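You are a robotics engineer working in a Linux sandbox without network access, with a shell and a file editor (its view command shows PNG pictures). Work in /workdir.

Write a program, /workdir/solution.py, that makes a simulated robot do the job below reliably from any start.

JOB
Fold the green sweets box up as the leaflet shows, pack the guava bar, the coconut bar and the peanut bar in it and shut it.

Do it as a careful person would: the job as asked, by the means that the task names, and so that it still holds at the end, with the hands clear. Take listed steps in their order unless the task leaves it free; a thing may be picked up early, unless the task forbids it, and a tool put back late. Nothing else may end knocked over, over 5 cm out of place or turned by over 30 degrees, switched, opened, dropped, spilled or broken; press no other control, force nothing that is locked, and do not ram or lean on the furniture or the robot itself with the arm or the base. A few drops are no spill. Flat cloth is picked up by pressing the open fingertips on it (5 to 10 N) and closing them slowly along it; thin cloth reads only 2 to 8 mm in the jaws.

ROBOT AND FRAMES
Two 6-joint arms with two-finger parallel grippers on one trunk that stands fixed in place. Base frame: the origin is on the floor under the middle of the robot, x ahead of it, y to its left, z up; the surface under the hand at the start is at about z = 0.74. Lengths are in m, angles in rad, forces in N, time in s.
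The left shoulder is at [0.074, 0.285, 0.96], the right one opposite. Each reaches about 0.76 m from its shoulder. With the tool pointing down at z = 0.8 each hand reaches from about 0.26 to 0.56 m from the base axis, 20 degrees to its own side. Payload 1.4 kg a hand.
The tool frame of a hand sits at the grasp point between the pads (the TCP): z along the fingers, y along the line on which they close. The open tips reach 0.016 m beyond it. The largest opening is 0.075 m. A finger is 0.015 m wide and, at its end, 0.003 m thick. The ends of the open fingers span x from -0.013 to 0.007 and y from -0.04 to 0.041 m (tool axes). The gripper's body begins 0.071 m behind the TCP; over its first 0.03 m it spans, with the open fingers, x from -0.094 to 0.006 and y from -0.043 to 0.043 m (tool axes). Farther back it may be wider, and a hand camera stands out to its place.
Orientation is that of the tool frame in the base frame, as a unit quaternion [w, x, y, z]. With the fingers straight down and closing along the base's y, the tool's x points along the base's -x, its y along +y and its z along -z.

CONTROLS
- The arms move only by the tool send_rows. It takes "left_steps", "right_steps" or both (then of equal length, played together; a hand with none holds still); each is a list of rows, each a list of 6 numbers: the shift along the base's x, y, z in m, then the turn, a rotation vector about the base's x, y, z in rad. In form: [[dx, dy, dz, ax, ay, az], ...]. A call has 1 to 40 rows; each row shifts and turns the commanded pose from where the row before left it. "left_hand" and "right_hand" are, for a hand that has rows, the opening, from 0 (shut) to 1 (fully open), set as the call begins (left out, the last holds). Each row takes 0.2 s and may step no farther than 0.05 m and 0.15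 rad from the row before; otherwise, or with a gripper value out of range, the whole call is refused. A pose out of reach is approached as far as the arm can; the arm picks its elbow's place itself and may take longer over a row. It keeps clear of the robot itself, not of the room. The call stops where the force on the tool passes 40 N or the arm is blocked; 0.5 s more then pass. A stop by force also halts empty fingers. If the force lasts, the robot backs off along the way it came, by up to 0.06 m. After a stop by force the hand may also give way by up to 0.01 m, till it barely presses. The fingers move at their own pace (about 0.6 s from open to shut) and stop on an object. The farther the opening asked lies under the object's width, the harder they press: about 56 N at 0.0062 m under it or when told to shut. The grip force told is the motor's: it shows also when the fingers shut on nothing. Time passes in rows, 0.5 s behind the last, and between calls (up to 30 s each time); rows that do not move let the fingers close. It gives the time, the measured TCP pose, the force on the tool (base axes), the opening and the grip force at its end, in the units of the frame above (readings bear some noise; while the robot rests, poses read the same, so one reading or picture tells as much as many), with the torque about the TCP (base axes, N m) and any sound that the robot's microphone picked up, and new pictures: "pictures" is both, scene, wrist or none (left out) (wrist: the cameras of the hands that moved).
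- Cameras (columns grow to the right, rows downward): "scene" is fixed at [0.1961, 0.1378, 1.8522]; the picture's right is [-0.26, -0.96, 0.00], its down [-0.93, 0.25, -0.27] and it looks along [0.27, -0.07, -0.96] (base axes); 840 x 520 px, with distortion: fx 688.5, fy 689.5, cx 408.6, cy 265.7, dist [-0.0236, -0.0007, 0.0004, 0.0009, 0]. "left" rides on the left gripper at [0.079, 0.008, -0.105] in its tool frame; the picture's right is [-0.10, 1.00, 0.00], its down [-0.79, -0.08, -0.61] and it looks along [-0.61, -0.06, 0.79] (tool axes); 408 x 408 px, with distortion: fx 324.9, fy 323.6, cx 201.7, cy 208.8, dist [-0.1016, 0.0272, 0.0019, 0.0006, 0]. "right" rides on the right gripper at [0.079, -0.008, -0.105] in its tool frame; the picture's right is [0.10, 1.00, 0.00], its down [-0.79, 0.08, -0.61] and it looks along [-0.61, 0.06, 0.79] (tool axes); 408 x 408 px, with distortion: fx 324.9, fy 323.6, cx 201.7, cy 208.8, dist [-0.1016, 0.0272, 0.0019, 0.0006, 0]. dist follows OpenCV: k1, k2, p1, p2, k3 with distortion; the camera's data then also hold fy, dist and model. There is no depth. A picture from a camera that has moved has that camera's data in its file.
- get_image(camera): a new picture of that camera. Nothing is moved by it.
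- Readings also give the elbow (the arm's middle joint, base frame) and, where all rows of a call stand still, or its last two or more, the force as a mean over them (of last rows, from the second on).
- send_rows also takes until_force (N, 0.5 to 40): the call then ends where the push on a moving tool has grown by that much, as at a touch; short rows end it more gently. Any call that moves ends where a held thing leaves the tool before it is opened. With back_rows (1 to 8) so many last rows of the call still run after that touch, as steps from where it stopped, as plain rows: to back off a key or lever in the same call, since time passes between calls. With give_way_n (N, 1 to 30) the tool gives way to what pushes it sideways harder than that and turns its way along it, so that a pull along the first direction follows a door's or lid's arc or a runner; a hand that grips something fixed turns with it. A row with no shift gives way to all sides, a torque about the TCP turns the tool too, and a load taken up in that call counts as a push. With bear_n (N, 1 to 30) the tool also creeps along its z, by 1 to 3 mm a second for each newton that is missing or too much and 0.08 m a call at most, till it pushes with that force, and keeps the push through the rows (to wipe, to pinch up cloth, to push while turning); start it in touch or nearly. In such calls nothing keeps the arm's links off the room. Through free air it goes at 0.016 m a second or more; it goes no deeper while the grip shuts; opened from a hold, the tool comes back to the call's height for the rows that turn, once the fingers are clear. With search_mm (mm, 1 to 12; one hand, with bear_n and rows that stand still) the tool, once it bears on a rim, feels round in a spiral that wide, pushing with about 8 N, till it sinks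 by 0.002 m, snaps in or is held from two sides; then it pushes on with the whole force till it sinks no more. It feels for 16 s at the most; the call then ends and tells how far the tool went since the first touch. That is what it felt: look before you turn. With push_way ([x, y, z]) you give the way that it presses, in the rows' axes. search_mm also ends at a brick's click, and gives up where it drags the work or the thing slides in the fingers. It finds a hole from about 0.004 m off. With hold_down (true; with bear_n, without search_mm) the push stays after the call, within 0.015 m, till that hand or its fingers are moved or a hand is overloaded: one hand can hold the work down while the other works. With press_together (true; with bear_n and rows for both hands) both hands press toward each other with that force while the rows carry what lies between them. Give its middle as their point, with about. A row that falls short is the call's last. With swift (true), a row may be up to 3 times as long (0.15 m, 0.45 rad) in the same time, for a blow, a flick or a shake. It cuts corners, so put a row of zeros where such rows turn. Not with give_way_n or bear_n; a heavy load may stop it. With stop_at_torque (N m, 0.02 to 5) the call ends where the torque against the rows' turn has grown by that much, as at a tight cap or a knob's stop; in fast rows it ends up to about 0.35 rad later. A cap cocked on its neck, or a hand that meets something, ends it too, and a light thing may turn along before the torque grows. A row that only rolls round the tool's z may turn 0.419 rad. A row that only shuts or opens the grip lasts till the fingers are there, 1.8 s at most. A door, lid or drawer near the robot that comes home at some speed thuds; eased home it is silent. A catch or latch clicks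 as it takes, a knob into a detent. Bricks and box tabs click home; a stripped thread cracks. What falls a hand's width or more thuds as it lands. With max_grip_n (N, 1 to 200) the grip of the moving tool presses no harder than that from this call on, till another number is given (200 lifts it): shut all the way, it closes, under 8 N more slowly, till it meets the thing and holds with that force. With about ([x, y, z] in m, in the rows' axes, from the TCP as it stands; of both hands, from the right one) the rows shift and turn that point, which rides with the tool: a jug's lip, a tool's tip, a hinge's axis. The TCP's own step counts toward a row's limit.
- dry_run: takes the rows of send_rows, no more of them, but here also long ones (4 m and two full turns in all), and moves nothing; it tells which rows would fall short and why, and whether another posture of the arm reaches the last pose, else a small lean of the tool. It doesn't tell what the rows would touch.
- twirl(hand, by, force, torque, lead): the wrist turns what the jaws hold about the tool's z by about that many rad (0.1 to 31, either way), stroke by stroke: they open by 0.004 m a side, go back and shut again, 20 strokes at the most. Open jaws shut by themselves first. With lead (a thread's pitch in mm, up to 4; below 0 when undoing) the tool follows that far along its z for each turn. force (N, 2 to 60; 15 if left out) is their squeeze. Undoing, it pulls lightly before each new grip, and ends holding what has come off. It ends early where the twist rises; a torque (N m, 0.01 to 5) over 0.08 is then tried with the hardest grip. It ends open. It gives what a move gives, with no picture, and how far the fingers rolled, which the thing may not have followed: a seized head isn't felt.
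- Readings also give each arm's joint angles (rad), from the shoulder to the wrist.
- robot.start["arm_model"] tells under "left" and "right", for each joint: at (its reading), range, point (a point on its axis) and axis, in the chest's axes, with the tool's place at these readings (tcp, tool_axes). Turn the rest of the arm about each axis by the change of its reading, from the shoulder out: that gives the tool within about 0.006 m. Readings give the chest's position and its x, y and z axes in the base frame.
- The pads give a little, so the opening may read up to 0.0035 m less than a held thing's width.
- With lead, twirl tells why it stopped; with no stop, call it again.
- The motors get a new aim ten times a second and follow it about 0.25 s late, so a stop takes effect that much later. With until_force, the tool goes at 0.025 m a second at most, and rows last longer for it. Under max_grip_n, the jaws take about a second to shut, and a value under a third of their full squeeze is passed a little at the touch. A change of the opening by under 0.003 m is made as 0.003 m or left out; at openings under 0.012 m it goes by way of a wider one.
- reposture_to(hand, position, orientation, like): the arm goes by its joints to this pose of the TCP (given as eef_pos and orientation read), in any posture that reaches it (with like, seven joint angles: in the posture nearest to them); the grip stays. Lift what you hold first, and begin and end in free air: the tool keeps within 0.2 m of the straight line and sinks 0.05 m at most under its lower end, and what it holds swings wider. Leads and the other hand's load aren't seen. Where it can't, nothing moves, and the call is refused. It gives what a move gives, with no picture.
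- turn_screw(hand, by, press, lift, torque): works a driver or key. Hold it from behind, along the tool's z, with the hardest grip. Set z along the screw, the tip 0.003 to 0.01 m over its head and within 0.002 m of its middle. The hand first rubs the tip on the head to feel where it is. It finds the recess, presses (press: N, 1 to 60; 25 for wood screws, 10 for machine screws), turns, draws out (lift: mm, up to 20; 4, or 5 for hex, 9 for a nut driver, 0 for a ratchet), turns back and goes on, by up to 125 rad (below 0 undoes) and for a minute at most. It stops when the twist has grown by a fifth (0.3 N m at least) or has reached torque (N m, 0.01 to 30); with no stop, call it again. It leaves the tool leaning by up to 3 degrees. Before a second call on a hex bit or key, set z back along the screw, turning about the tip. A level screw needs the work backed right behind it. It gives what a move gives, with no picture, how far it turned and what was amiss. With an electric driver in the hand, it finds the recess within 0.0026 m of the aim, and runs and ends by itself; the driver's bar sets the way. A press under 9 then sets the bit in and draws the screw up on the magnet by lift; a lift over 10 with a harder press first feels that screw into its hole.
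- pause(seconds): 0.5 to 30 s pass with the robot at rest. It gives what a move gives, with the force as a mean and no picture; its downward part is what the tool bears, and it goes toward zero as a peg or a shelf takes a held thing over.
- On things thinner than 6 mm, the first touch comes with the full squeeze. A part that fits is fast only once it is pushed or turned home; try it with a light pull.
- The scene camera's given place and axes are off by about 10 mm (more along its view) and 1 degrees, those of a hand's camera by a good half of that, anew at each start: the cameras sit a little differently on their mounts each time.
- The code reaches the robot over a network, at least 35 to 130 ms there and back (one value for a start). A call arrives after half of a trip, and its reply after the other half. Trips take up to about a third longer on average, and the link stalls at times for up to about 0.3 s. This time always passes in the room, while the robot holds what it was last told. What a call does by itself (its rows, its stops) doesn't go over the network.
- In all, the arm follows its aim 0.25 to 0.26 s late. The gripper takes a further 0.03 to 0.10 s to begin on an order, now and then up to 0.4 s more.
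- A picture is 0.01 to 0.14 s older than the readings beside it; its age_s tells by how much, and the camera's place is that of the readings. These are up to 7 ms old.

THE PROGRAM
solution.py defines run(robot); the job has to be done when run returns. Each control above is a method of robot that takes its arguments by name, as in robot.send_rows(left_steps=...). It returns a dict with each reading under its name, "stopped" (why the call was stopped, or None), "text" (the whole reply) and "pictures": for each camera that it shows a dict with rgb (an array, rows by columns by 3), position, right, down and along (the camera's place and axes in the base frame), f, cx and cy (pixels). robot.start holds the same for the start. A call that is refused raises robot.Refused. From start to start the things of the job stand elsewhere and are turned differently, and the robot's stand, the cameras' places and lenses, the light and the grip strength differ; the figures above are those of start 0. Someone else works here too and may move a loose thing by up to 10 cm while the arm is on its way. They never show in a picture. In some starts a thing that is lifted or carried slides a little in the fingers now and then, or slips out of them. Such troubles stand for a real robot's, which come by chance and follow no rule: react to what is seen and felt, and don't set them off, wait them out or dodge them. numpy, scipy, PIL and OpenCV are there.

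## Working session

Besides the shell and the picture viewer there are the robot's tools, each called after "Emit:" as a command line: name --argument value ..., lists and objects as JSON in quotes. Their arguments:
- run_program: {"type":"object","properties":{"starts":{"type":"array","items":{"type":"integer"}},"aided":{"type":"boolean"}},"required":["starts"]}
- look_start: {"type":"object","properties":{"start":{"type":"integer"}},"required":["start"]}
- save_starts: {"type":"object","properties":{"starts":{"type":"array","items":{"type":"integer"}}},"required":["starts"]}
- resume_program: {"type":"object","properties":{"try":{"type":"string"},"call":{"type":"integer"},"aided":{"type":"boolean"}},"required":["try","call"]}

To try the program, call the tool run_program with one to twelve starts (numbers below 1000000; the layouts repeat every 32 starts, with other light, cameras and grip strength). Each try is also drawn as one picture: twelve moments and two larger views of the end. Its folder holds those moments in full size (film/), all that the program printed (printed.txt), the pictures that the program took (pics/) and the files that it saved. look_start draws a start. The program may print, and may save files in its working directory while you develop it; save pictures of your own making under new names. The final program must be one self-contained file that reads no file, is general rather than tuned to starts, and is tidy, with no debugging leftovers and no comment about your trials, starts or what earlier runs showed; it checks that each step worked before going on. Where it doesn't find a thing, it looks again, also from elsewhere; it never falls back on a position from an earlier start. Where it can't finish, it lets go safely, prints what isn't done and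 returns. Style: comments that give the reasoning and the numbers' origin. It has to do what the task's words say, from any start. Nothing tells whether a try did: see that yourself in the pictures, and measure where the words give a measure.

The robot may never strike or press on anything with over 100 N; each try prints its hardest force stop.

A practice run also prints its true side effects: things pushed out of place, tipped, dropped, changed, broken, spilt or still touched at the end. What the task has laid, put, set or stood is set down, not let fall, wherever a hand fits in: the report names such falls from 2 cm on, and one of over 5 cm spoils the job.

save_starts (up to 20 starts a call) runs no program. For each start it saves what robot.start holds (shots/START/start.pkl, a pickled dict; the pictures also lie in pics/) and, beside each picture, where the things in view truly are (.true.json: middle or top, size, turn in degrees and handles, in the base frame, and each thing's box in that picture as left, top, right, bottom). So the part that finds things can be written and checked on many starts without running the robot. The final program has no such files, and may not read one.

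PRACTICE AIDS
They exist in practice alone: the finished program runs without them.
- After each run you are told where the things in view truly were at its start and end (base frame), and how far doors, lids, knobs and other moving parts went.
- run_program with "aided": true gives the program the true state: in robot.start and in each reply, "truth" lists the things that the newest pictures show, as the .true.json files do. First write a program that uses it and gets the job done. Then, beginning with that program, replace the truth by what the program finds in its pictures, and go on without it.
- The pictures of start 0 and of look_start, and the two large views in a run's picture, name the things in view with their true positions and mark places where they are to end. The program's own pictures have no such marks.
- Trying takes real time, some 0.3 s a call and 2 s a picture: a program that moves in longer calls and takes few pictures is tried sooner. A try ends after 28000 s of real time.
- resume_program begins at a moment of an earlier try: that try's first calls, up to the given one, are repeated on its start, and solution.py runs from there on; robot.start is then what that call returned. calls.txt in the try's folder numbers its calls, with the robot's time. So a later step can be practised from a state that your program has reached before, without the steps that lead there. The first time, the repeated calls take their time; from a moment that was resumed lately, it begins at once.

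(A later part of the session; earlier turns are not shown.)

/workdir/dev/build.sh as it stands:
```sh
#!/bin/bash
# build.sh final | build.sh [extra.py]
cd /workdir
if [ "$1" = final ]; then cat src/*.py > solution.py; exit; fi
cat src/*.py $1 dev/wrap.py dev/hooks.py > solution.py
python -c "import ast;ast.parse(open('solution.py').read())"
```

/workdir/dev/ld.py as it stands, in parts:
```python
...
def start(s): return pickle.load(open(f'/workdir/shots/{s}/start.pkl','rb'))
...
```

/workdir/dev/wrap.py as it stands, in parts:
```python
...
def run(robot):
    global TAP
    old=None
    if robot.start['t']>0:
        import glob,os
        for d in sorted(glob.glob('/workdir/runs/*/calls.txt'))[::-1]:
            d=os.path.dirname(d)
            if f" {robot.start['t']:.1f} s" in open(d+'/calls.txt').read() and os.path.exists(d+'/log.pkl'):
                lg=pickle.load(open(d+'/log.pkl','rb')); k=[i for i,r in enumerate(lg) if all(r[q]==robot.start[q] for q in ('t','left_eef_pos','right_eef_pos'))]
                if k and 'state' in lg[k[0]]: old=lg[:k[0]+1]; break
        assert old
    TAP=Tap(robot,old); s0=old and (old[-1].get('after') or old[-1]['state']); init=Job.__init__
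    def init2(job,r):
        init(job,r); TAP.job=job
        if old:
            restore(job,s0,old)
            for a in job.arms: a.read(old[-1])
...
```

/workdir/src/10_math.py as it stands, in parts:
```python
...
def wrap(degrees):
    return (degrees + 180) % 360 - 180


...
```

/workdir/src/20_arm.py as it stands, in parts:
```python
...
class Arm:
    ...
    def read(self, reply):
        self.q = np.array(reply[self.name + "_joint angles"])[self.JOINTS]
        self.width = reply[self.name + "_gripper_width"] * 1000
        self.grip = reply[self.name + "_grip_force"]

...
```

Emit:
resume_program --try "051_start0" --call 175 --aided true

```text
start 0: the program crashed; ended at 478 s after 0 calls; force stops 0; side effects: none; picture: runs/052_start0/film.png
truly, at the start (base frame, m): green sweets box middle [0.427, -0.183, 0.741], turned -154.0 degrees; guava bar middle [0.351, 0.144, 0.748], turned 18.0 degrees; green sweets box inside top [0.429, -0.187, 0.743], turned -154.0 degrees; coconut bar middle [0.343, -0.395, 0.748], turned 85.0 degrees; peanut bar middle [0.501, 0.091, 0.748], turned 39.0 degrees; green sweets box right front ear middle [0.295, -0.152, 0.741], turned to -0.0 degrees (shut 90.0, open 0.0); green sweets box right wall top middle [0.293, -0.25, 0.741], turned to 0.0 degrees (shut 90.0, open 0.0); green sweets box right outer wall middle [0.324, -0.234, 0.741], turned to -0.0 degrees (shut 90.0, open 0.0); green sweets box right inner wall middle [0.262, -0.265, 0.741], turned to 0.0 degrees (shut 90.0, open 0.0); green sweets box front wall middle [0.388, -0.105, 0.741], turned to 0.0 degrees (shut 90.0, open 0.0); green sweets box right back ear middle [0.372, -0.307, 0.741], turned to 0.0 degrees (shut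 90.0, open 0.0); green sweets box left front ear middle [0.482, -0.059, 0.741], turned to -0.0 degrees (shut 90.0, open 0.0); green sweets box back wall middle [0.466, -0.262, 0.741], turned to -0.0 degrees (shut 90.0, open 0.0); green sweets box right lid wing middle [0.42, -0.382, 0.741], turned to 0.0 degrees (shut 90.0, open 0.0); green sweets box left outer wall middle [0.53, -0.132, 0.741], turned to -0.0 degrees (shut 90.0, open 0.0); green sweets box lid middle [0.505, -0.339, 0.741], turned to -0.0 degrees (shut 90.0, open 0.0)
truly, at the end (base frame, m): green sweets box middle [0.425, -0.025, 0.741], turned -89.0 degrees; guava bar middle [0.361, 0.32, 0.748], turned 0.0 degrees; green sweets box inside top [0.429, -0.025, 0.743], turned -89.0 degrees; coconut bar middle [0.366, -0.495, 0.748], turned -180.0 degrees; peanut bar middle [0.366, 0.423, 0.748], turned 0.0 degrees; green sweets box right front ear middle [0.354, -0.127, 0.771], turned to -30.1 degrees (shut 90.0, open 0.0); green sweets box right inner wall middle [0.427, -0.209, 0.742], turned to -0.0 degrees (shut 90.0, open 0.0); green sweets box left front ear middle [0.352, 0.076, 0.771], turned to -30.1 degrees (shut 90.0, open 0.0); green sweets box right lid wing middle [0.506, -0.119, 0.857], turned to 0.1 degrees (shut 90.0, open 0.0); green sweets box right wall top middle [0.426, -0.175, 0.742], turned to -0.0 degrees (shut 90.0, open 0.0); green sweets box left inner wall middle [0.423, 0.159, 0.742], turned to -0.0 degrees (shut 90.0, open 0.0); green sweets box right outer wall middle [0.426, -0.14, 0.742], turned to 0.2 degrees (shut 90.0, open 0.0); green sweets box left wall top middle [0.423, 0.125, 0.742], turned to -0.0 degrees (shut 90.0, open 0.0); green sweets box left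 lid wing middle [0.504, 0.071, 0.857], turned to 0.3 degrees (shut 90.0, open 0.0); green sweets box left outer wall middle [0.424, 0.09, 0.742], turned to 0.3 degrees (shut 90.0, open 0.0); green sweets box right back ear middle [0.491, -0.129, 0.771], turned to -5.8 degrees (shut 90.0, open 0.0)
truly, parts that move: green sweets box right front ear turns from 90 (shut) to 0 (open) degrees: -0 at the start, -58.3 to 0.2 on the way, -30.1 at the end; green sweets box right wall top turns from 90 (shut) to 0 (open) degrees: 0 at the start, 0 to 0 on the way, -0 at the end; green sweets box right outer wall turns from 90 (shut) to 0 (open) degrees: -0 at the start, -0 to 0.5 on the way, 0.2 at the end; green sweets box right inner wall turns from 90 (shut) to 0 (open) degrees: 0 at the start, 0 to 0 on the way, -0 at the end; green sweets box front wall turns from 90 (shut) to 0 (open) degrees: 0 at the start, 0 to 156.6 on the way, 85.7 at the end; green sweets box right back ear turns from 90 (shut) to 0 (open) degrees: 0 at the start, -18.6 to 0.2 on the way, -5.8 at the end; green sweets box left front ear turns from 90 (shut) to 0 (open) degrees: -0 at the start, -58.3 to 0.2 on the way, -30.1 at the end; green sweets box back wall turns from 90 (shut) to 0 (open) degrees: -0 at the start, -0.1 to 144.7 on the way, 78.4 at the end
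Traceback (most recent call last):
  File "solution.py", line 1867, in run
    assert old
           ^^^
AssertionError
```

```bash
cd /workdir; tail -2 runs/052_start0/calls.txt; python - <<'E'
s=open('dev/wrap.py').read()
s=s.replace("""if f" {robot.start['t']:.1f} s" in open(d+'/calls.txt').read() and""","""if any(f" {robot.start['t']+e:.1f} s" in open(d+'/calls.txt').read() for e in (0,-.1,.1)) and""")
s=s.replace("if all(r[q]==robot.start[q] for q in ('t','left_eef_pos','right_eef_pos'))]","if all(np.allclose(r[q],robot.start[q],rtol=0,atol=e) for q,e in (('t',.25),('left_eef_pos',.002),('right_eef_pos',.002)))]")
s=s.replace("        assert old\n","        assert old,[robot.start[q] for q in ('t','left_eef_pos','right_eef_pos')]\n        if any(old[-1][q]!=robot.start[q] for q in ('t','left_eef_pos')): print([(old[-1][q],robot.start[q]) for q in ('t','left_eef_pos')])\n")
open('dev/wrap.py','w').write(s)
E
dev/build.sh
```

```text
174 474.2 s send_rows
175 477.6 s send_rows
```

Emit:
resume_program --try "051_start0" --call 175 --aided true

```text
start 0: the program ran to its end; ended at 904 s after 218 calls; force stops 0; side effects: none; picture: runs/053_start0/film.png
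truly, at the start (base frame, m): green sweets box middle [0.427, -0.183, 0.741], turned -154.0 degrees; guava bar middle [0.351, 0.144, 0.748], turned 18.0 degrees; green sweets box inside top [0.429, -0.187, 0.743], turned -154.0 degrees; coconut bar middle [0.343, -0.395, 0.748], turned 85.0 degrees; peanut bar middle [0.501, 0.091, 0.748], turned 39.0 degrees; green sweets box right front ear middle [0.295, -0.152, 0.741], turned to -0.0 degrees (shut 90.0, open 0.0); green sweets box right wall top middle [0.293, -0.25, 0.741], turned to 0.0 degrees (shut 90.0, open 0.0); green sweets box right outer wall middle [0.324, -0.234, 0.741], turned to -0.0 degrees (shut 90.0, open 0.0); green sweets box right inner wall middle [0.262, -0.265, 0.741], turned to 0.0 degrees (shut 90.0, open 0.0); green sweets box front wall middle [0.388, -0.105, 0.741], turned to 0.0 degrees (shut 90.0, open 0.0); green sweets box right back ear middle [0.372, -0.307, 0.741], turned to 0.0 degrees (shut 90.0, open 0.0); green sweets box left front ear middle [0.482, -0.059, 0.741], turned to -0.0 degrees (shut 90.0, open 0.0); green sweets box back wall middle [0.466, -0.262, 0.741], turned to -0.0 degrees (shut 90.0, open 0.0); green sweets box right lid wing middle [0.42, -0.382, 0.741], turned to 0.0 degrees (shut 90.0, open 0.0); green sweets box left outer wall middle [0.53, -0.132, 0.741], turned to -0.0 degrees (shut 90.0, open 0.0); green sweets box lid middle [0.505, -0.339, 0.741], turned to -0.0 degrees (shut 90.0, open 0.0)
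truly, at the end (base frame, m): green sweets box middle [0.424, -0.028, 0.741], turned -98.0 degrees; guava bar middle [0.361, 0.32, 0.748], turned 0.0 degrees; green sweets box inside top [0.428, -0.029, 0.743], turned -98.0 degrees; coconut bar middle [0.366, -0.495, 0.748], turned -180.0 degrees; peanut bar middle [0.366, 0.423, 0.748], turned 0.0 degrees; green sweets box right wall top middle [0.406, -0.165, 0.775], turned to 77.9 degrees (shut 90.0, open 0.0); green sweets box right lid wing middle [0.478, -0.131, 0.859], turned to -1.2 degrees (shut 90.0, open 0.0); green sweets box right inner wall middle [0.41, -0.135, 0.766], turned to 96.8 degrees (shut 90.0, open 0.0); green sweets box right outer wall middle [0.409, -0.138, 0.757], turned to 28.5 degrees (shut 90.0, open 0.0); green sweets box left inner wall middle [0.449, 0.154, 0.743], turned to -0.1 degrees (shut 90.0, open 0.0); green sweets box right front ear middle [0.383, -0.097, 0.771], turned to 103.0 degrees (shut 90.0, open 0.0); green sweets box right back ear middle [0.449, -0.107, 0.774], turned to 102.2 degrees (shut 90.0, open 0.0); green sweets box left wall top middle [0.444, 0.12, 0.742], turned to 0.7 degrees (shut 90.0, open 0.0); green sweets box tuck flap middle [0.49, -0.037, 0.941], turned to 18.0 degrees (shut 90.0, open 0.0); green sweets box left lid wing middle [0.503, 0.057, 0.859], turned to 0.2 degrees (shut 90.0, open 0.0); green sweets box left outer wall middle [0.439, 0.086, 0.742], turned to 0.6 degrees (shut 90.0, open 0.0)
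truly, parts that move: green sweets box right front ear turns from 90 (shut) to 0 (open) degrees: -0 at the start, -31.5 to 172 on the way, 103 at the end; green sweets box right wall top turns from 90 (shut) to 0 (open) degrees: 0 at the start, 0 to 99.2 on the way, 77.9 at the end; green sweets box right outer wall turns from 90 (shut) to 0 (open) degrees: -0 at the start, -0.2 to 90.4 on the way, 28.5 at the end; green sweets box right inner wall turns from 90 (shut) to 0 (open) degrees: 0 at the start, 0 to 110.9 on the way, 96.8 at the end; green sweets box front wall turns from 90 (shut) to 0 (open) degrees: 0 at the start, 0 to 92.4 on the way, 90.7 at the end; green sweets box right back ear turns from 90 (shut) to 0 (open) degrees: 0 at the start, -5.8 to 158.8 on the way, 102.2 at the end; green sweets box left front ear turns from 90 (shut) to 0 (open) degrees: -0 at the start, -30.9 to 172 on the way, 97.3 at the end; green sweets box back wall turns from 90 (shut) to 0 (open) degrees: -0 at the start, -0 to 90.3 on the way, 85.3 at the end
fold ears in 204 t546 423,-29,-90 d-2,-4,-1 F82 B63 T18 RFE98 RBE90 LFE-30 LBE-6
fold ears in 225 t603 424,-30,-90 d-2,-5,-1 F77 LFE98 LBE92
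raise side 251 t654 423,-24,-89 d-2,-3,-0 F90 RO35 RT14!1 RI-9!1
Trouble on the way to fold a side wall: the side wall's tabs did not click.
fold side wall 300 t732 421,-23,-92 d-2,-4,-1 B90 RFE90 RO90 RT70 RI90!108 LBE74
Trouble on the way to fold a side wall: the side wall did not fold double.
fold side wall 330 t787 419,-30,-95 d-2,-4,-1 B83 RFE102 RBE101 RO28 RT80 RI96
Trouble on the way to fold a side wall: the side wall did not fold double.
fold side wall 366 t850 419,-35,-96 d-2,-4,-0
375 STOP press:2 stopped in row 3 (left hand): the arm was blocked; the commanded pose is now the measured one
Trouble on the way to fold a side wall: a hand was stopped on its way.
fold side wall 386 t885 423,-32,-98 d-1,-4,-0
Stopped: it did not work to fold a side wall. Not done: fold the side walls; pack the bars; shut the box.
calls 393 t 903.7
```

```bash
cd /workdir && wc -l src/*.py && cat src/70_fold.py
```

```text
   80 src/10_math.py
  142 src/20_arm.py
  177 src/25_box.py
  189 src/30_see.py
   78 src/32_calibrate.py
   71 src/34_bars.py
  100 src/40_move.py
   84 src/45_table.py
  282 src/50_job.py
  134 src/60_handle.py
   92 src/62_arrange.py
  272 src/70_fold.py
   32 src/75_pack.py
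   73 src/90_run.py
 1806 total
# ---------------------------------------------------------------- folding
#
# A crease springs back to about 0.64 of its greatest bend less 10 degrees, and friction holds it within
# 19 degrees of that. So a panel stays upright once it has been bent to about 150 degrees.

def pry(job, arm, crease, x, edge, pitch):
    """Lift the free edge of a flat panel far enough for a fingertip to get under it later.

    One open finger stands on the next panel and holds it down. The other one, on the table, closes on
    the card's cut edge, and takes it along as the hand rocks over on the first.
    """
    job.working = {crease: 17}
    worker, out = Hand(job, arm), vec(0, np.sign(edge), 0)
    heel, upright = vec(x, edge, CARD) - out * 70, hand(180, pitch)

    def rocked(angle, up=-1, force=25, share=0.75):
        """`share` of the force rests on the standing finger."""
        tilt = turn(cross(out, UP) * np.radians(angle))
        half = tilt @ out * 37.5
        return pose(heel + half + UP * up, tilt @ upright, -force * UP, cross(half * (2 * share - 1), force * UP))

    flat, top = -2.3, 38            # at first the outer finger is lower by the card's thickness
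    worker.approach(rocked(flat, 80, 0), rocked(flat, 30, 0), opening=75)
    worker.go(rocked(flat, 6, 0), step=8)
    worker.settle()
    worker.go(rocked(flat, force=0), rocked(flat), step=6)
    worker.go(opening=60, max_grip_n=13, wait=7)
    if arm.width < 64:
        raise Trouble("the finger missed the card's edge")
    worker.go(rocked(flat, share=1), *(rocked(angle, share=1.1) for angle in np.linspace(5, top, 4)), step=5)
    worker.go(rocked(top, force=12, share=1), opening=75, max_grip_n=200, wait=1)
    worker.go(rocked(top, 0, 0), rocked(0.7 * top, 15, 0), rocked(0, 60, 0), step=15, ramp=7)


def raise_walls(job):
    """Bend the front wall far inward and keep it there, which holds the blank while the back wall follows."""
    now, job.working = job.box.angles, {"front": 88, "back": 82, "lid": 0, "tuck": 18} | {("front ear", s): -25 for s in SIDES}
    left, right = Hand(job, job.left), Hand(job, job.right)

    def at(x, y, z, lean):
        return pose((x, y, z), hand(180, 0, lean))

    def against(panel, x, y, angles, lean, force=0, off=2):
        place, inward = on_panel(panel, x, y, angles, off)
        return pose((*place[:2], max(place[2], 3)), hand(180, 0, lean), inward * force)

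    def on_front(angle, out=42, lean=-45, force=3):
        return against("front", 30, -56.6 - out, {"front": angle}, lean, force)

    def on_back(angle, out, lean, force, lid=0):
        return against("lid" if lid else "back", 0, 56.6 + out, {"back": angle, "lid": lid}, lean, force)

    right.hold_down(0, 35, hand(180, 0, 35), 20)
    left.approach(at(30, -135, 90, -45), at(30, -135, 50, -45), opening=0)
    left.go(at(30, -130, 10, -48), step=15)
    left.settle()
    left.go(at(30, -124, 4, -48), at(30, -107, 4, -48), step=6)
    left.go(on_front(24, 52, -48, 2), *(on_front(angle, 45) for angle in (38, 50, 70, 90)), *map(on_front, (110, 130, 150, 165)),
            on_front(175, 35, -52, 10), step=10)
    if job.left.pose()[0][2] < 11:
        raise Trouble("the front wall did not come along")
    job.box = job.box.bent({"front": 148})
    right.lift_off(40)

    # The fingertip gets under the tuck flap, carries it up with lid and back wall, and slides down to that wall.
    beyond = against("tuck", 0, 298, now, 52, off=16)
    right.approach(at(0, 200, beyond[0][2] + 65, 40), shifted(beyond, z=32))
    right.go(beyond, step=15)
    right.go(against("tuck", 0, 290, now, 52, off=18), against("tuck", 0, 272, now, 52, off=12), step=4)
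    rising = ((3, 3, 9), (10, 8, 6), (20, 12, 3), (30, 14, 2), (45, 15, 2), (60, 15, 2), (75, 15, 2))
    right.go(*(against("tuck", 0, 272, {"back": back, "lid": lid, "tuck": 22}, 52, 1, off)
               for back, lid, off in rising if back > now["back"]), step=15)
    right.go(on_back(80, 160, 52, 1.4, lid=13), on_back(85, 100, 52, 2.2, lid=10), on_back(90, 50, 50, 4.4), step=15)
    right.go(on_back(105, 50, 45, 4.4), on_back(120, 50, 40, 4.4), on_back(133, 50, 30, 6), step=10)
    left.go(on_front(175, 35, -47, 10), step=8)             # leaning less, it leaves the lid more room
    right.go(on_back(140, 52, 25, 10), on_back(150, 52, 20, 15), step=8, wait=25)
    right.go(on_back(140, 52, 25, 5), on_back(125, 52, 35, 1), on_back(100, 52, 45, 0), on_back(70, 52, 58, 0), step=12)
    right.go(at(0, 180, 90, 50), at(0, 260, 150, 20))
    left.go(on_front(145, force=4), *(on_front(angle, force=0) for angle in (120, 95, 70)), at(30, -110, 80, -40), step=12)


# For an ear's angle: how to turn the hand (body, leans) so that it keeps clear of the walls, the lid and its wing.
EAR_HANDS = {"front ear": np.array([(0, 30, 10, -10), (45, 30, 15, -5), (90, 32, 15, 0), (120, 35, 12, 0),
                                    (165, 35, 10, 0)]),
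             "back ear": np.array([(-35, 70, 38, 0), (0, 65, 38, 0), (30, 50, 36, -5), (60, 35, 33, -12),
                                   (90, 22, 25, -20), (120, 18, 10, -22), (165, 18, 0, -25)])}


def ears_to_fold(job, side):
    return [ear for ear in EAR_HANDS if job.box.angles[ear, side] < 68]


def fold_ears(job, side):
    """Swing the ears of one side inward with a fingertip, while the other hand holds the other side down."""
    worker, holder = hands_at(job, side)
    job.working = {(ear, side): 90 for ear in EAR_HANDS} | {wall: job.box.angles[wall] - 8 for wall in ("front", "back")}

    def on_ear(ear, angle, off=5, force=0, out=40):
        y = (56.6 + 24) * (1 if ear == "back ear" else -1)
        place, inward = on_panel((ear, RIGHT), 79.8 + out, y, job.box.angles | {(ear, RIGHT): angle}, off)
        angles, *turns = EAR_HANDS[ear].T
        return pose((*place[:2], max(place[2], 16)), hand(*(np.interp(angle, angles, column) for column in turns)), inward * force)

    holder.hold_down(125, -8, hand(150, 30, -12))
    for ear in ears_to_fold(job, side):
        first = min(-25, job.box.angles[ear, side] - 5)
        outside = on_ear(ear, first, 12, out=75)
        worker.approach(shifted(outside, x=20, z=85), outside, step=25, opening=0)
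        worker.go(on_ear(ear, first, 12), step=25)
        worker.go(*(on_ear(ear, angle, force=1.5 + angle / 100) for angle in (-15, 0, 20, 45, 70, 90, 110, 130, 145, 155)),
                  step=10, wait=15)
        clear = on_ear(ear, 45, 10, out=70)
        worker.go(on_ear(ear, 140, force=1), on_ear(ear, 115), on_ear(ear, 90, 8), on_ear(ear, 60, 10), clear, step=15)
        worker.go(shifted(clear, x=50, z=65))
    holder.lift_off(60)


def on_inner(outer, top, inner, leans, opening=0, out=None, force=1.2):
    """The inner finger on a side's inner wall, `out` from its crease, or with its flank under the wall's edge."""
    slant = np.radians(max(0, 106 - leans[0] - outer - top - inner))
    angles = {("outer", RIGHT): outer, ("top", RIGHT): top, ("inner", RIGHT): inner}
    place, inward = on_panel(("inner", RIGHT), 152.9 + (out or 61.7 - 25 * np.cos(slant)), -8, angles,
                             2 + 25 * np.sin(slant))
    axes = hand(90, *leans)
    return pose(place + axes[:, 1] * np.sign(axes[0, 1]) * opening / 2, axes,
                inward * force * (1 if inward[0] < 0 else UP))


def raise_side(job, side):
    """Bend a flat side up so that it stays off the table. One hand tips the box to let a fingertip under it."""
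    worker, holder = hands_at(job, side)
    job.working = {("outer", side): 35, ("top", side): 4, ("inner", side): 3} | ({} if job.locked else {"front": 88})
    holder.pinch_front(28)
    held, low = pose(*holder.arm.pose(holder.arm.goal)), hand(90, 48, -10)
    worker.go(pose((255, -22, 110), low), pose((255, -22, 60), low), pose((240, -22, 20), low), opening=0)
    worker.settle()
    job.move(holder.arm, shifted(held, z=30), step=10)
    worker.go(pose((232, -22, 7), low), pose((198, -22, 6), low), step=7)
    job.move(holder.arm, held, shifted(held, force=-12 * UP), step=8, wait=1)
    worker.go(on_inner(12, 4, 4, (48, -10)), on_inner(25, 8, 8, (48, -12)), step=8)
    rising = [on_inner(40, 10, 8, (48, -15)), on_inner(56, 10, 8, (42, -20)), on_inner(76, 10, 8, (35, -20))]
    worker.go(*rising, step=14, wait=3)
    worker.go(*(shifted(key) for key in rising[1::-1]), pose((215, -8, 50), low), pose((255, -22, 110), low), step=20)
    holder.let_go()


def pinch_back_ear(holder):
    """Take the back ear, swung 18 degrees outward to pass the front ear, and set the back wall upright by it."""
    def on_ear(back):
        place = on_panel(("back ear", RIGHT), 79.8 + 38, 56.6 + 29, {"back": back, ("back ear", RIGHT): 72}, -CARD / 2)[0]
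        return pose(place, rot_x(back - 90) @ rot_z(18) @ hand(90, 0, -43))

    holder.pinch(on_ear(holder.job.box.angles["back"]), 45)
    holder.go(on_ear(90), step=5)
    holder.job.box = holder.job.box.bent({"back": 90, ("back ear", holder.side): 72})


def roll_over(worker):
    """Bend a raised side upright, over the ears and down inside, till it hangs between the open fingers."""
    low = hand(90, 48, -10)
    worker.approach(pose((255, -8, 110), low), pose((225, -8, 40), low), opening=0)
    worker.go(on_inner(12, 4, 4, (48, -10)), on_inner(25, 8, 8, (48, -12)), on_inner(40, 10, 8, (48, -15)),
              on_inner(56, 10, 8, (42, -20)), step=14)
    # The fingers open: the outer one backs the outer wall while the inner one bends the rest over and down.
    worker.go(on_inner(60, 10, 8, (42, -20), 58), opening=58, step=12)
    worker.go(on_inner(78, 10, 8, (35, -25), 58), on_inner(90, 12, 8, (28, -30), 58, force=2),
              on_inner(90, 38, 10, (18, -33), 58, force=3.5), step=12)
    worker.go(on_inner(90, 62, 14, (8, -30), 58, 38, 3.5), on_inner(90, 66, 36, (4, -28), 58, 41, 3), step=9)
    worker.go(on_inner(90, 70, 55, (2, -28), 50, 45, 3), opening=50, step=8)
    worker.go(on_inner(90, 78, 64, (0, -28), 42, 50, 2), opening=42, step=8)


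def fold_side(job, side):
    """Roll a raised side over the ears, squeeze it double, and press its tabs into the floor's slots."""
    worker, holder = hands_at(job, side)
    now, astride = job.box.angles, hand(90, 0, -28)
    job.working = {("outer", side): 90, ("top", side): 90, ("inner", side): 90}
    if job.locked:
        holder.pinch_front(28)
    else:
        job.working |= {"back": 90, "front": 90, ("back ear", -side): 72}
        pinch_back_ear(holder)
    holder.press(12)
    if now["outer", side] > 70 and now["top", side] + now["inner", side] > 130:
        job.travel(worker.arm, worker.placed(pose((75, -42, 110), astride)), opening=60)
        worker.go(pose((70, -15, 40), astride), step=12)
    else:
        roll_over(worker)
    worker.go(pose((72, -3, 10), astride), opening=36, step=6)
    worker.go(pose((79, -3, 10), astride), opening=0, wait=4)
    if not 2 * CARD < worker.arm.width < 5 * CARD:
        raise Trouble("the side wall did not fold double")
    worker.go(pose((80, -3, 10), astride), opening=35, wait=2)
    worker.go(pose((80, -42, 90), astride), step=15)

    pressing = hand(90, 48, -27)
    for y, force in ((-15, 13), (20, 15), (-30, 15)):
        top = pose((69, y, 66), pressing)
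        worker.go(shifted(top, z=16), opening=0, step=15)
        worker.go(top, shifted(top, force=-force * UP), step=6, wait=1)
        if job.clicks >= 2:
            break
        worker.go(top, ramp=8)
    else:
        raise Trouble("the side wall's tabs did not click")
    holder.let_go(24)
    worker.go(top, shifted(top, 21, -15, 45), step=15)
    job.lock(side)


def fold_wing(job, side):
    """Swing a wing of the standing lid inward, and squeeze it against the lid to set its crease."""
    worker, holder = hands_at(job, side)
    job.working = {("wing", side): 88, "lid": 0}

    def on_wing(angle, out, lid, body, force=0, off=3):
        """The front finger on the wing; the other stays behind the lid, and backs it."""
        place, inward = on_panel(("wing", RIGHT), 72.1 + out, 171.4, {"back": 90, "lid": lid, ("wing", RIGHT): angle}, off)
        return pose(place + rot_z(body) @ vec(0, 29, 0), rot_z(body) @ hand(0, 50), inward * force)

    def astride(opening, inward=40):
        return pose(on_panel("lid", 72.1 - inward, 171.4, {"back": 90, "lid": -2}, 2)[0] - (0, opening / 2, 0), hand(0, 50))

    holder.pinch_front(10)
    holder.press(12)
    outside = on_wing(0, 70, -4, 15, off=18)
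    worker.approach(pose((175, 0, 130), outside[1]), pose((165, outside[0][1] - 10, 110), outside[1]), opening=58, step=25)
    worker.go(on_wing(0, 44, -4, 15, off=14), step=25)
    worker.settle()
    worker.go(on_wing(0, 44, -2, 15), on_wing(20, 44, 10, 15, 1.5), on_wing(45, 40, 11, 10, 2), on_wing(70, 37, 6, 3, 2.5),
              on_wing(90, 35, 0, 0, 2.5), on_wing(110, 35, -3, 0, 2.5), on_wing(125, 36, -4, 0, 2.5), step=10)
    for opening, wait in ((30, 1), (13, 4), (28, 1)):
        worker.go(astride(opening), opening=opening, step=10, wait=wait)
    worker.go(astride(28, 10), astride(28, -20), step=8)
    worker.go(pose((170, 50, 130), outside[1]), pose((175, 0, 130), outside[1]))
    holder.let_go()


def shut_lid(job):
    """Bend the tuck flap down, hold it bent between the fingers while the lid swings over, and press it home."""
    job.working = {"lid": 90, "tuck": 88}
    worker = Hand(job, job.right)

    def fingers(place, finger, opening, pitch, force=(0, 0, 0)):
        """The front (-1) or the rear (1) fingertip at this place, with the fingers pitched backward."""
        return pose(place - rot_x(pitch) @ vec(0, finger * opening / 2, 0), rot_x(pitch) @ hand(180, 22), force)

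    def on_tuck(lid, tuck, opening, pitch, out=34, force=0):
        place, inward = on_panel("tuck", 0, 229.1 + out, {"back": 90, "lid": lid, "tuck": tuck}, 1)
        return fingers(place, -1, opening, pitch, inward * force)

    def on_lid(lid, opening, pitch, force=2):
        place, inward = on_panel("lid", 0, 193, {"back": 90, "lid": lid}, 1)
        return fingers(place, 1, opening, pitch, inward * force)

    # The flap stands nearly upright, so it is the front finger's flank that starts it by its edge.
    behind = fingers(vec(0, 70, 217), -1, 60, 38)
    worker.approach(pose((170, 0, 250), behind[1]), shifted(behind, x=110, z=25), opening=60, step=25)
    worker.go(shifted(behind, z=25), behind, step=20)
    worker.go(fingers(vec(0, 24, 194), -1, 60, 38), fingers(vec(0, 10, 191), -1, 60, 25), step=8)
    worker.go(on_tuck(15, 82, 60, 8, 38, 3), on_tuck(22, 98, 60, 5, 36, 3), step=8)
    worker.go(on_tuck(30, 113, 44, 5, force=2), opening=44, step=8)
    worker.go(on_tuck(32, 113, 40, 5), opening=40, step=8)
    worker.go(on_tuck(42, 113, 40, 11), on_tuck(52, 113, 40, 20), step=8)
    worker.go(on_tuck(60, 113, 40, 27), on_tuck(67, 113, 40, 33), step=6)
    # The flap's edge is now behind the front wall.
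    worker.go(on_lid(69, 50, 20), opening=50, step=6)
    worker.go(on_lid(78, 60, 8), on_lid(90, 60, 0), on_lid(90, 60, 0, 8), opening=60, step=6)
    worker.go(*(on_lid(lid, 60, 0, 0) for lid in (90, 84, 70)), step=4)
    worker.go(pose((40, -60, 140), hand(180, 22)))
```

```bash
cd /workdir && cat src/60_handle.py src/50_job.py
```

```text
# ---------------------------------------------------------------- handling the bars

PACKING_LEAN = 32                   # toward the camera: that swings the gripper's body clear of the standing lid
OPEN = 68                           # leaves 13 mm on either side of a bar
LOW = 28                            # a bar is carried just over the others, so it falls little if it slips


def grip(spot, lean, height=0):
    """The pose that holds a bar across its width, when it lies at this spot and height."""
    # The fingers end 3.5 mm over the ground; their low corner is 7 mm from their middle.
    return pose((*spot[:2], height + 3.5 + 7 * np.sin(np.radians(abs(lean)))), rot_z(spot[2]) @ hand(0, -lean))


def way_to_grip(job, name, leans):
    """An arm, a lean and the bar's spot, turned end for end if need be, for a grip that is free; or None."""
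    bar, heights = job.bars[name], job.heights(without=name)
    near = job.left if bar.place[1] > job.box.place[1] else job.right
    for arm in (near, job.other(near)) if len(leans) > 1 else (near,):
        plane = heading(bar.place - arm.points[0])
        spots = sorted((bar.spot, bar.spot + 180 * UP), key=lambda spot: abs(wrap(spot[2] - plane)))
        for lean in leans:
            for spot in spots:
                if all(job.allows(arm, grip(spot, lean, height), heights, OPEN) for height in (0, 60)):
                    return arm, lean, spot
    return None


def see_bar(job, name, view, aim):
    """See from close by that a bar lies about at this spot. Returns its exact spot, turned the same way round."""
    near = (length(CELLS - aim * (1, 1, 0)) < 40) & (job.table.support > 10)
    bar, clear, edges = fit_bar(view, search_bar([view], name, near))
    off = vec(*(bar.spot - aim)[:2], wrap(2 * (bar.spot - aim)[2]) / 2)
    if clear < 0.3 or edges < 2 or length(off[:2]) > 25 or abs(off[2]) > 15:
        raise Trouble(f"the {name} bar is not where it was")
    job.bars[name] = bar
    return aim + off


def draw_nearer(job, name):
    """Drag a bar that the fingers cannot get round toward the robot, with a fingertip on its top."""
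    bar, heights = job.bars[name], job.heights(without=name)
    arm = job.left if bar.place[1] > 0 else job.right
    plane = heading(bar.place - arm.points[0])
    turns = (rot_z(plane) @ hand(body * arm.side, -lean) for lean in (25, 35, 45, 52) for body in (-70, 70))
    axes = next((axes for axes in turns if all(job.allows(arm, pose(bar.place + UP * height, axes), heights, 0)
                                               for height in (8, 60))), None)
    if axes is None:
        raise Trouble(f"the {name} bar is out of reach")
    job.rest(job.other(arm))
    see_bar(job, name, *job.travel(arm, pose(bar.place + UP * 60, axes), opening=0, look=True), bar.spot)
    bar = job.bars[name]
    free = ndimage.distance_transform_edt(heights == 0)
    way = max((rot_z(plane + bend) @ vec(-80, 0, 0) for bend in (0, -30, 30, -60, 60)),
              key=lambda way: min(free[cell_of(bar.points() + way)].min(), 6))
    top = pose(bar.place + UP * BAR[2] / 2, axes)
    job.move(arm, shifted(top, z=10), step=15)
    job.settle(arm)
    job.move(arm, shifted(top, force=-3 * UP), shifted(top, force=unit(way) * 2 - 3 * UP),
             shifted(top, *way, force=unit(way) * 2 - 3 * UP), shifted(top, *way[:2], 40), step=8)
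    bar.place = bar.place + way


def pick_up(job, name, leans):
    """Take a bar a little off the table. Returns the arm, its lean and the bar's spot."""
    for _ in range(3):
        if way := way_to_grip(job, name, leans):
            break
        draw_nearer(job, name)
        job.find_bars()
    else:
        raise Trouble(f"the {name} bar cannot be gripped")
    arm, lean, spot = way
    job.rest(job.other(arm))
    # The second look comes at the last moment, as somebody may move the bar meanwhile.
    spot = see_bar(job, name, *job.travel(arm, grip(spot, lean, 60), opening=OPEN, max_grip_n=200, look=True), spot)
    job.move(arm, grip(spot, lean, 24), step=15)
    job.settle(arm)
    spot = see_bar(job, name, *job.move(arm, look=True), spot)
    job.move(arm, grip(spot, lean, 20), grip(spot, lean), step=10)
    job.move(arm, opening=0, max_grip_n=5, wait=8)          # soft sweets dent from 7 N on
    arm.carries = name
    check_grip(arm)
    job.move(arm, grip(spot, lean, LOW), step=10)
    check_grip(arm)
    return arm, lean, spot


def check_grip(arm):
    if abs(arm.width - BAR[1]) > 5:
        raise Trouble(f"the {arm.carries} bar is not in the fingers")


def carry(job, arm, lean, start, goal):
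    """Take the held bar to another spot, as low as the way allows, along a line or else a curve."""
    heights, shares = job.heights(without=arm.carries), np.linspace(0, 1, 13)[1:, None]
    outline = Bar("", np.zeros(3), np.eye(3)).points()
    plane = heading(goal - arm.points[0])
    way = goal - (*start[:2], plane + wrap(start[2] - plane))       # the wrist cannot turn round behind
    for height in (LOW, 80, 130):
        for paces in ((1, 1, 1), (1, 1, 0.4), (1, 1, 2.5), (0.3, 1, 1), (0.3, 2.5, 2.5)):
            spots = goal - way * (1 - shares ** paces)
            poses = [grip(spot, lean, height) for spot in spots]
            if (heights[cell_of(laid(outline, spots))] % UNKNOWN).max() < height - 5 and \
                    all(job.allows(arm, step, heights % UNKNOWN, BAR[1], give=8) for step in poses):
                views = job.move(arm, grip(start, lean, height), *poses, step=20, look=True)
                check_grip(arm)
                return views[0]
    put_down(job, arm, grip(start, lean))
    raise Trouble("there is no way to carry the bar")


def put_down(job, arm, goal, opening=58):
    job.move(arm, shifted(goal, z=12), step=15)
    job.settle(arm)
    job.move(arm, shifted(goal, z=-1.5), step=5)
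    check_grip(arm)
    arm.carries = None
    job.move(arm, opening=opening, wait=3)
    job.move(arm, shifted(goal, z=70), step=20, max_grip_n=200)


def park(job, name, needed):
    """Lay a bar down off the needed part of the table, pointing at the robot, where it is easy to take."""
    arm, lean, start = pick_up(job, name, (0, -16, 16, PACKING_LEAN))
    others = [job.box.points()] + [bar.points() for other, bar in job.bars.items() if other != name]
    room = np.minimum(np.minimum(needed, job.table.support - 10), distance_to(np.vstack(others)) - 25)
    spots = np.mgrid[360:501:20, 260:501:15, 0:1].reshape(3, -1).T * vec(1, arm.side, 1)
    tightest = room[cell_of(laid(Bar("", np.zeros(3), np.eye(3)).points(), spots))].min(1)
    goal = spots[(np.minimum(tightest, 30) - length(spots) / 30).argmax()]
    carry(job, arm, lean, start, goal)
    put_down(job, arm, grip(goal, lean))
    see_bar(job, name, *job.move(arm, opening=OPEN, look=True), goal)


# ---------------------------------------------------------------- keeping track of things

class Job(Rig):
    """What the robot knows of the things on the table, and the looking that keeps it up to date."""

    def __init__(self, robot):
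        super().__init__(robot)
        self.box, self.table = Box(0, 0, 0), None
        self.crosswise = self.lengthwise = None     # the spots at which the box is worked on
        self.bars, self.packed = {}, []
        self.locked = set()         # creases that the finished side walls hold fast
        self.working = {}           # the creases that the present step bends, and their expected angles
        self.tips, self.sightings = {}, []

    # ---- where the hands may go

    def heights(self, without=None):
        """A map of how high things stand, a little widened."""
        heights = np.where(self.table.room > 8, 0, UNKNOWN)
        for thing in (self.box, *(bar for name, bar in self.bars.items() if name != without)):
            points = thing.points()
            np.maximum.at(heights, cell_of(points), np.where(points[:, 2] > 2 * CARD, points[:, 2] + 3, 0))
        return ndimage.maximum_filter(heights, 3)

    def allows(self, arm, goal, heights, opening=75, give=3):
        """Whether the hand reaches this pose and is clear of everything there."""
        camera = goal[0] + goal[1] @ arm.bracket[0]
        if camera[0] < np.interp(camera[2], (100, 125, 250), (205, 170, 100)):
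            return False            # the robot keeps a low camera that far ahead of its body
        return too_low(goal, heights, opening) <= 0 and arm.solve(goal[:2], give=give) is not None

    def travel(self, arm, goal, **options):
        """Go to a pose by way of a height that clears the bars and the box."""
        place, axes = arm.pose(arm.goal)
        heights = ndimage.maximum_filter(self.heights(), 7)
        heights[heights == UNKNOWN] = 0
        way = np.linspace(place, goal[0], 12) * (1, 1, 0)
        needed = max(too_low(pose(point, turned), heights) for point in way for turned in (axes, goal[1]))
        height = np.clip(needed + 25, 60, 265)
        over = pose((*goal[0][:2], max(goal[0][2], height)), goal[1])
        return self.move(arm, self.risen(arm, height), over, goal, **options)

    def risen(self, arm, height):
        place, axes = arm.pose(arm.goal)
        return pose((*place[:2], max(place[2], height)), axes)

    def rest(self, arm):
        """Take a hand out of the other's way."""
        goal = pose((300, 420 * arm.side, 230), DOWN)
        if length(arm.pose(arm.goal)[0] - goal[0]) > 20:
            self.travel(arm, goal)

    def withdraw(self):
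        """Let go of the card, draw the hands back along their fingers, and take them aside."""
        def release(arm):
            arm.carries = None
            self.move(arm, pose(*arm.pose(arm.goal)), opening=arm.width + 14, max_grip_n=200, wait=2)

        def draw_back(arm):
            place, axes = arm.pose(arm.goal)
            if place[2] < 170:
                self.move(arm, pose(place + 60 * unit(UP * 0.3 - axes[:, 2]), axes), step=12)

        # A stop leaves the command up to 10 mm off, hence the settling.
        for arm in sorted(self.arms, key=lambda arm: -arm.pose()[0][2]):
            for stage in (release, draw_back, draw_back, self.rest, self.settle):
                with suppress(Trouble):         # the next stage starts from wherever the hand has got to
                    stage(arm)

    # ---- looking

    def survey(self):
        """Views of the whole table, from higher up than the box's lid can stand."""
        views = []
        self.move_both(*([self.risen(arm, 200)] for arm in self.arms))
        for x, y, lean in ((250, 130, 8), (250, 380, 8), (380, 380, -10), (380, 130, -10)):
            stations = [[pose((x, y * arm.side, 255), hand(0, lean))] for arm in self.arms]
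            views += self.move_both(*stations, opening=75, look=True)
        return views

    def doubts(self):
        """By how many degrees each crease may have moved unasked: friction holds it only within a band."""
        return {name: 5 if abs(angle) > 6 else 2 for name, angle in self.box.angles.items() if name not in self.locked}

    def look(self, expected):
        """Take the hands to either side of the box, and see where it is and how the expected creases stand."""
        guesses = self.box.bent(expected), self.box
        x, y, yaw = self.box.spot
        tall = [point[1] for guess in guesses for point in guess.faces() if point[2] > 100]
        stations = []
        for arm in self.arms:
            out = max([170] + [(end - y) * arm.side + 100 for end in tall])
            axes = hand(-0.5 * arm.side * heading(vec(90, out)), -15, 15 * arm.side)
            stations.append([self.risen(arm, 100), pose((np.clip(x - 90, 280, 340), y + arm.side * out, 190), axes)])
        views = self.move_both(*stations, opening=75, look=True)
        fit = self.see(views, guesses, expected)
        if not fit.holds():
            fit = self.see(views, [search_box(views, box, yaw + np.arange(-60, 61, 4)) for box in guesses], expected)
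        if not fit.holds():
            views = self.survey()
            fit = self.see(views, [search_box(views, box, range(0, 360, 4)) for box in guesses], expected)
        if not fit.holds(0.5):
            raise Trouble("the box is not to be seen")
        self.box = fit.box.bent({})

    def see(self, views, guesses, unsure):
        """The best fit of the box to the views. Creases that are unsure, or seem amiss, are tried at other angles."""
        doubts = self.doubts() | dict.fromkeys(unsure, 8)
        best, tried = max((fit_box(views, guess, doubts) for guess in guesses), key=lambda fit: fit.score), set()
        while crease := next((name for name in doubts if name not in tried and name in (*unsure, *best.amiss)), None):
            tried.add(crease)
            branches = [{name: guess.angles[name] for name in doubts if hangs_on(name, crease)} for guess in guesses]
            for angles in branches + [{crease: angle} for angle in range(-20, 125, 20)]:
                if max(abs(angle - best.box.angles[name]) for name, angle in angles.items()) > 10:
                    trial = fit_box(views, best.box.bent(angles), doubts | {crease: 8}, reaches=(9, 6, 4, 3, 3))
                    best = trial if trial.score > best.score + 3 else best
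        return best

    def confirm(self, views, loose=4):
        """Before or during a step: the box must still be where it was, within about `loose` mm."""
        fit = fit_box(views, self.box, self.doubts(), loose, reaches=(4 * loose, 2 * loose, 7, 5, 4, 3, 3))
        if fit.holds(0.5, 40):
            self.box = Box(*fit.box.spot, self.box.angles)
        elif fit.missing > 60 and not fit.holds(0.3, 0):
            raise Trouble("the box is not where it was")

    def lock(self, side):
        """With a side's tabs home, all that it encloses stands square."""
        self.locked |= {"front", "back"} | {(name, side) for name in ("outer", "top", "inner", "front ear", "back ear")}
        self.box, self.working, self.clicks = self.box.bent(dict.fromkeys(self.locked, 90)), {}, 0

    # ---- trying things

    def tried(self, what, step):
        """Run a step, and get the hands clear if it goes wrong. Returns whether it ran to its end."""
        try:
            step(self)
            return True
        except Trouble as trouble:
            print(f"Trouble on the way to {what}: {trouble}.")
            self.withdraw()
            return False

    def attempt(self, what, step):
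        """Run a step and see what has come of it. The step notes in `working` how its creases are to stand."""
        self.working = {}
        self.tried(what, step)
        self.retry("see the box", lambda job: job.look(job.working))
        self.working = {}

    def ensure(self, what, done, step, tries=4):
        """Attempt a step till it is seen to be done."""
        for _ in range(tries):
            if not done():
                self.attempt(what, step)
        if not done():
            raise Trouble(f"it did not work to {what}")

    def retry(self, what, step):
        if not any(self.tried(what, step) for _ in range(3)):
            raise Trouble(f"it did not work to {what}")

    # ---- calibrating

    # Hand turns like those of the work to come: the body's heading inward, the lean forward and outward.
    LOOKS = ((0, 0, 10), (-55, -10, 15), (60, -10, 28), (0, -30, 0), (0, -10, 45), (90, 0, 45), (-90, 0, 48),
             (-25, -15, 30), (90, -25, 22), (-70, -22, 0), (30, 5, 0))

    def calibrate(self, views, looks):
        """Look at the flat blank with each hand turned in these ways, and fit the arms' errors to all seen so far."""
        views, heights = list(views), ndimage.maximum_filter(self.heights(), 9)
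        for arm in self.arms:
            self.rest(self.other(arm))
            shift, camera = arm.mount()
            middle = self.box.place + self.box.axes @ vec(0, 45, 0) + vec(0, 40 * arm.side, 0)
            for body, forward, outward in looks:
                axes = hand(-body * arm.side, forward, outward * arm.side)
                place = middle - axes @ (shift + 300 * camera @ unit(vec(0, -0.3, 1)))
                place[2] = max(place[2], 90)
                home = unit(vec(400, 200 * arm.side, place[2]) - place)
                goals = (pose(place + home * distance, axes) for distance in range(0, 201, 40))
                goal = next((goal for goal in goals if self.allows(arm, goal, heights, give=8)), None)
                if goal:
                    views += self.move(arm, goal, opening=75, wait=1, look=True)
        self.rest(self.right)
        sightings = [sighting for view in views if (sighting := Sighting(view, self.box)).good]
        sets = self.sightings + [(self.box.spot, sightings)]
        spots, agree = calibrate(self.arms, sets, self.tips)
        if len(sightings) < len(views) / 2 or agree[-1] < 0.75:
            raise Trouble("the views of the blank do not agree")
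        self.box, self.sightings = Box(*spots[-1]), sets

    def get_bearings(self):
        """Find the blank, the table's free room and the bars, and calibrate the arms roughly."""
        views = self.survey()
        for arm in self.arms:
            own = [view for view in views if view.arm is arm]
            arm.table_colour, self.tips[arm] = table_colour(own), find_fingertips(own)
        self.box = search_box(views, Box(0, 0, 0), range(0, 360, 4))
        self.table = Table(views, self.box)
        self.calibrate(views, self.LOOKS[:3])
        self.table = Table(views, self.box)
        self.find_bars(views)

    def find_bars(self, views=None):
        """Find the bars that are not yet packed, in views of the whole table."""
        views = views or self.survey()
        for name in BARS:
            if name not in self.packed:
                self.bars[name] = search_bar(views, name, self.table.support > 15)
        return views


class Hand:
    """One arm at work on the box. Its poses are given in the box's frame, and mirrored for the left side."""

    def __init__(self, job, arm, side=RIGHT):
        self.job, self.arm, self.side = job, arm, side

    def placed(self, local, box=None):
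        (place, axes, push), box = local, box or self.job.box
        mirror = box.axes * (self.side, 1, 1)
        return pose(box.place + mirror @ place, mirror @ axes * (1, self.side, 1),
                    mirror @ push[:3], mirror @ push[3:] * self.side)

    def go(self, *poses, **options):
        return self.job.move(self.arm, *map(self.placed, poses), **options)

    def approach(self, *poses, **options):
        """Go to where a touch begins, and see from there that nobody has moved the box meanwhile."""
        self.job.confirm(self.go(*poses, look=True, **options))
        self.go(poses[-1])
        self.settle()

    def settle(self):
        self.job.settle(self.arm)

    def hold_down(self, x, y, axes, force=18):
        """Press the shut fingertips on a flat panel."""
        self.approach(pose((x, y, 90), axes), pose((x, y, 28), axes), opening=0)
        self.go(pose((x, y, 1), axes), pose((x, y, 1), axes, -force * UP), step=6)

    def lift_off(self, up=50):
        place, axes = self.arm.pose(self.arm.goal)
        self.job.move(self.arm, pose(place, axes), pose(place + UP * up, axes), step=10, ramp=6)

    def pinch(self, local, opening):
        """Come in along the fingers, with them on either side of an upright panel, and shut them on it."""
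        place, axes, _ = local
        self.job.travel(self.arm, self.placed(pose(place - axes[:, 2] * 130, axes)), opening=opening)
        self.approach(pose(place - axes[:, 2] * 70, axes))
        self.go(local, step=15)
        self.settle()
        self.go(local, opening=0, wait=3)
        if not 0.5 < self.arm.width < 3 * CARD:
            raise Trouble("the fingers missed the card")

    def pinch_front(self, x, lean=45):
        """Take the front wall by its upper third, and set it upright."""
        axes = hand(180, lean)
        y = on_panel("front", x, -56.6 - 42, self.job.box.angles, -CARD / 2)[0][1]
        self.pinch(pose((x, y, 42), axes), 45)
        self.go(pose((x, -57, 42), axes), step=6)

    def press(self, force):
        """Stay where the hand is, and push down with this force."""
        self.job.move(self.arm, pose(*self.arm.pose(self.arm.goal), -force * UP), ramp=6)

    def let_go(self, opening=30):
        place, axes = self.arm.pose(self.arm.goal)
        self.press(0)
        self.job.move(self.arm, opening=opening, wait=2)
        self.job.move(self.arm, pose(place - axes[:, 2] * 70, axes), step=15)
        self.job.move(self.arm, pose(place - axes[:, 2] * 130, axes))


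def hands_at(job, side):
    """With the lid away from the robot: the hand on this side of the box, and the other."""
    own, other = (job.right, job.left)[::side]
    return Hand(job, own, side), Hand(job, other, -side)
```

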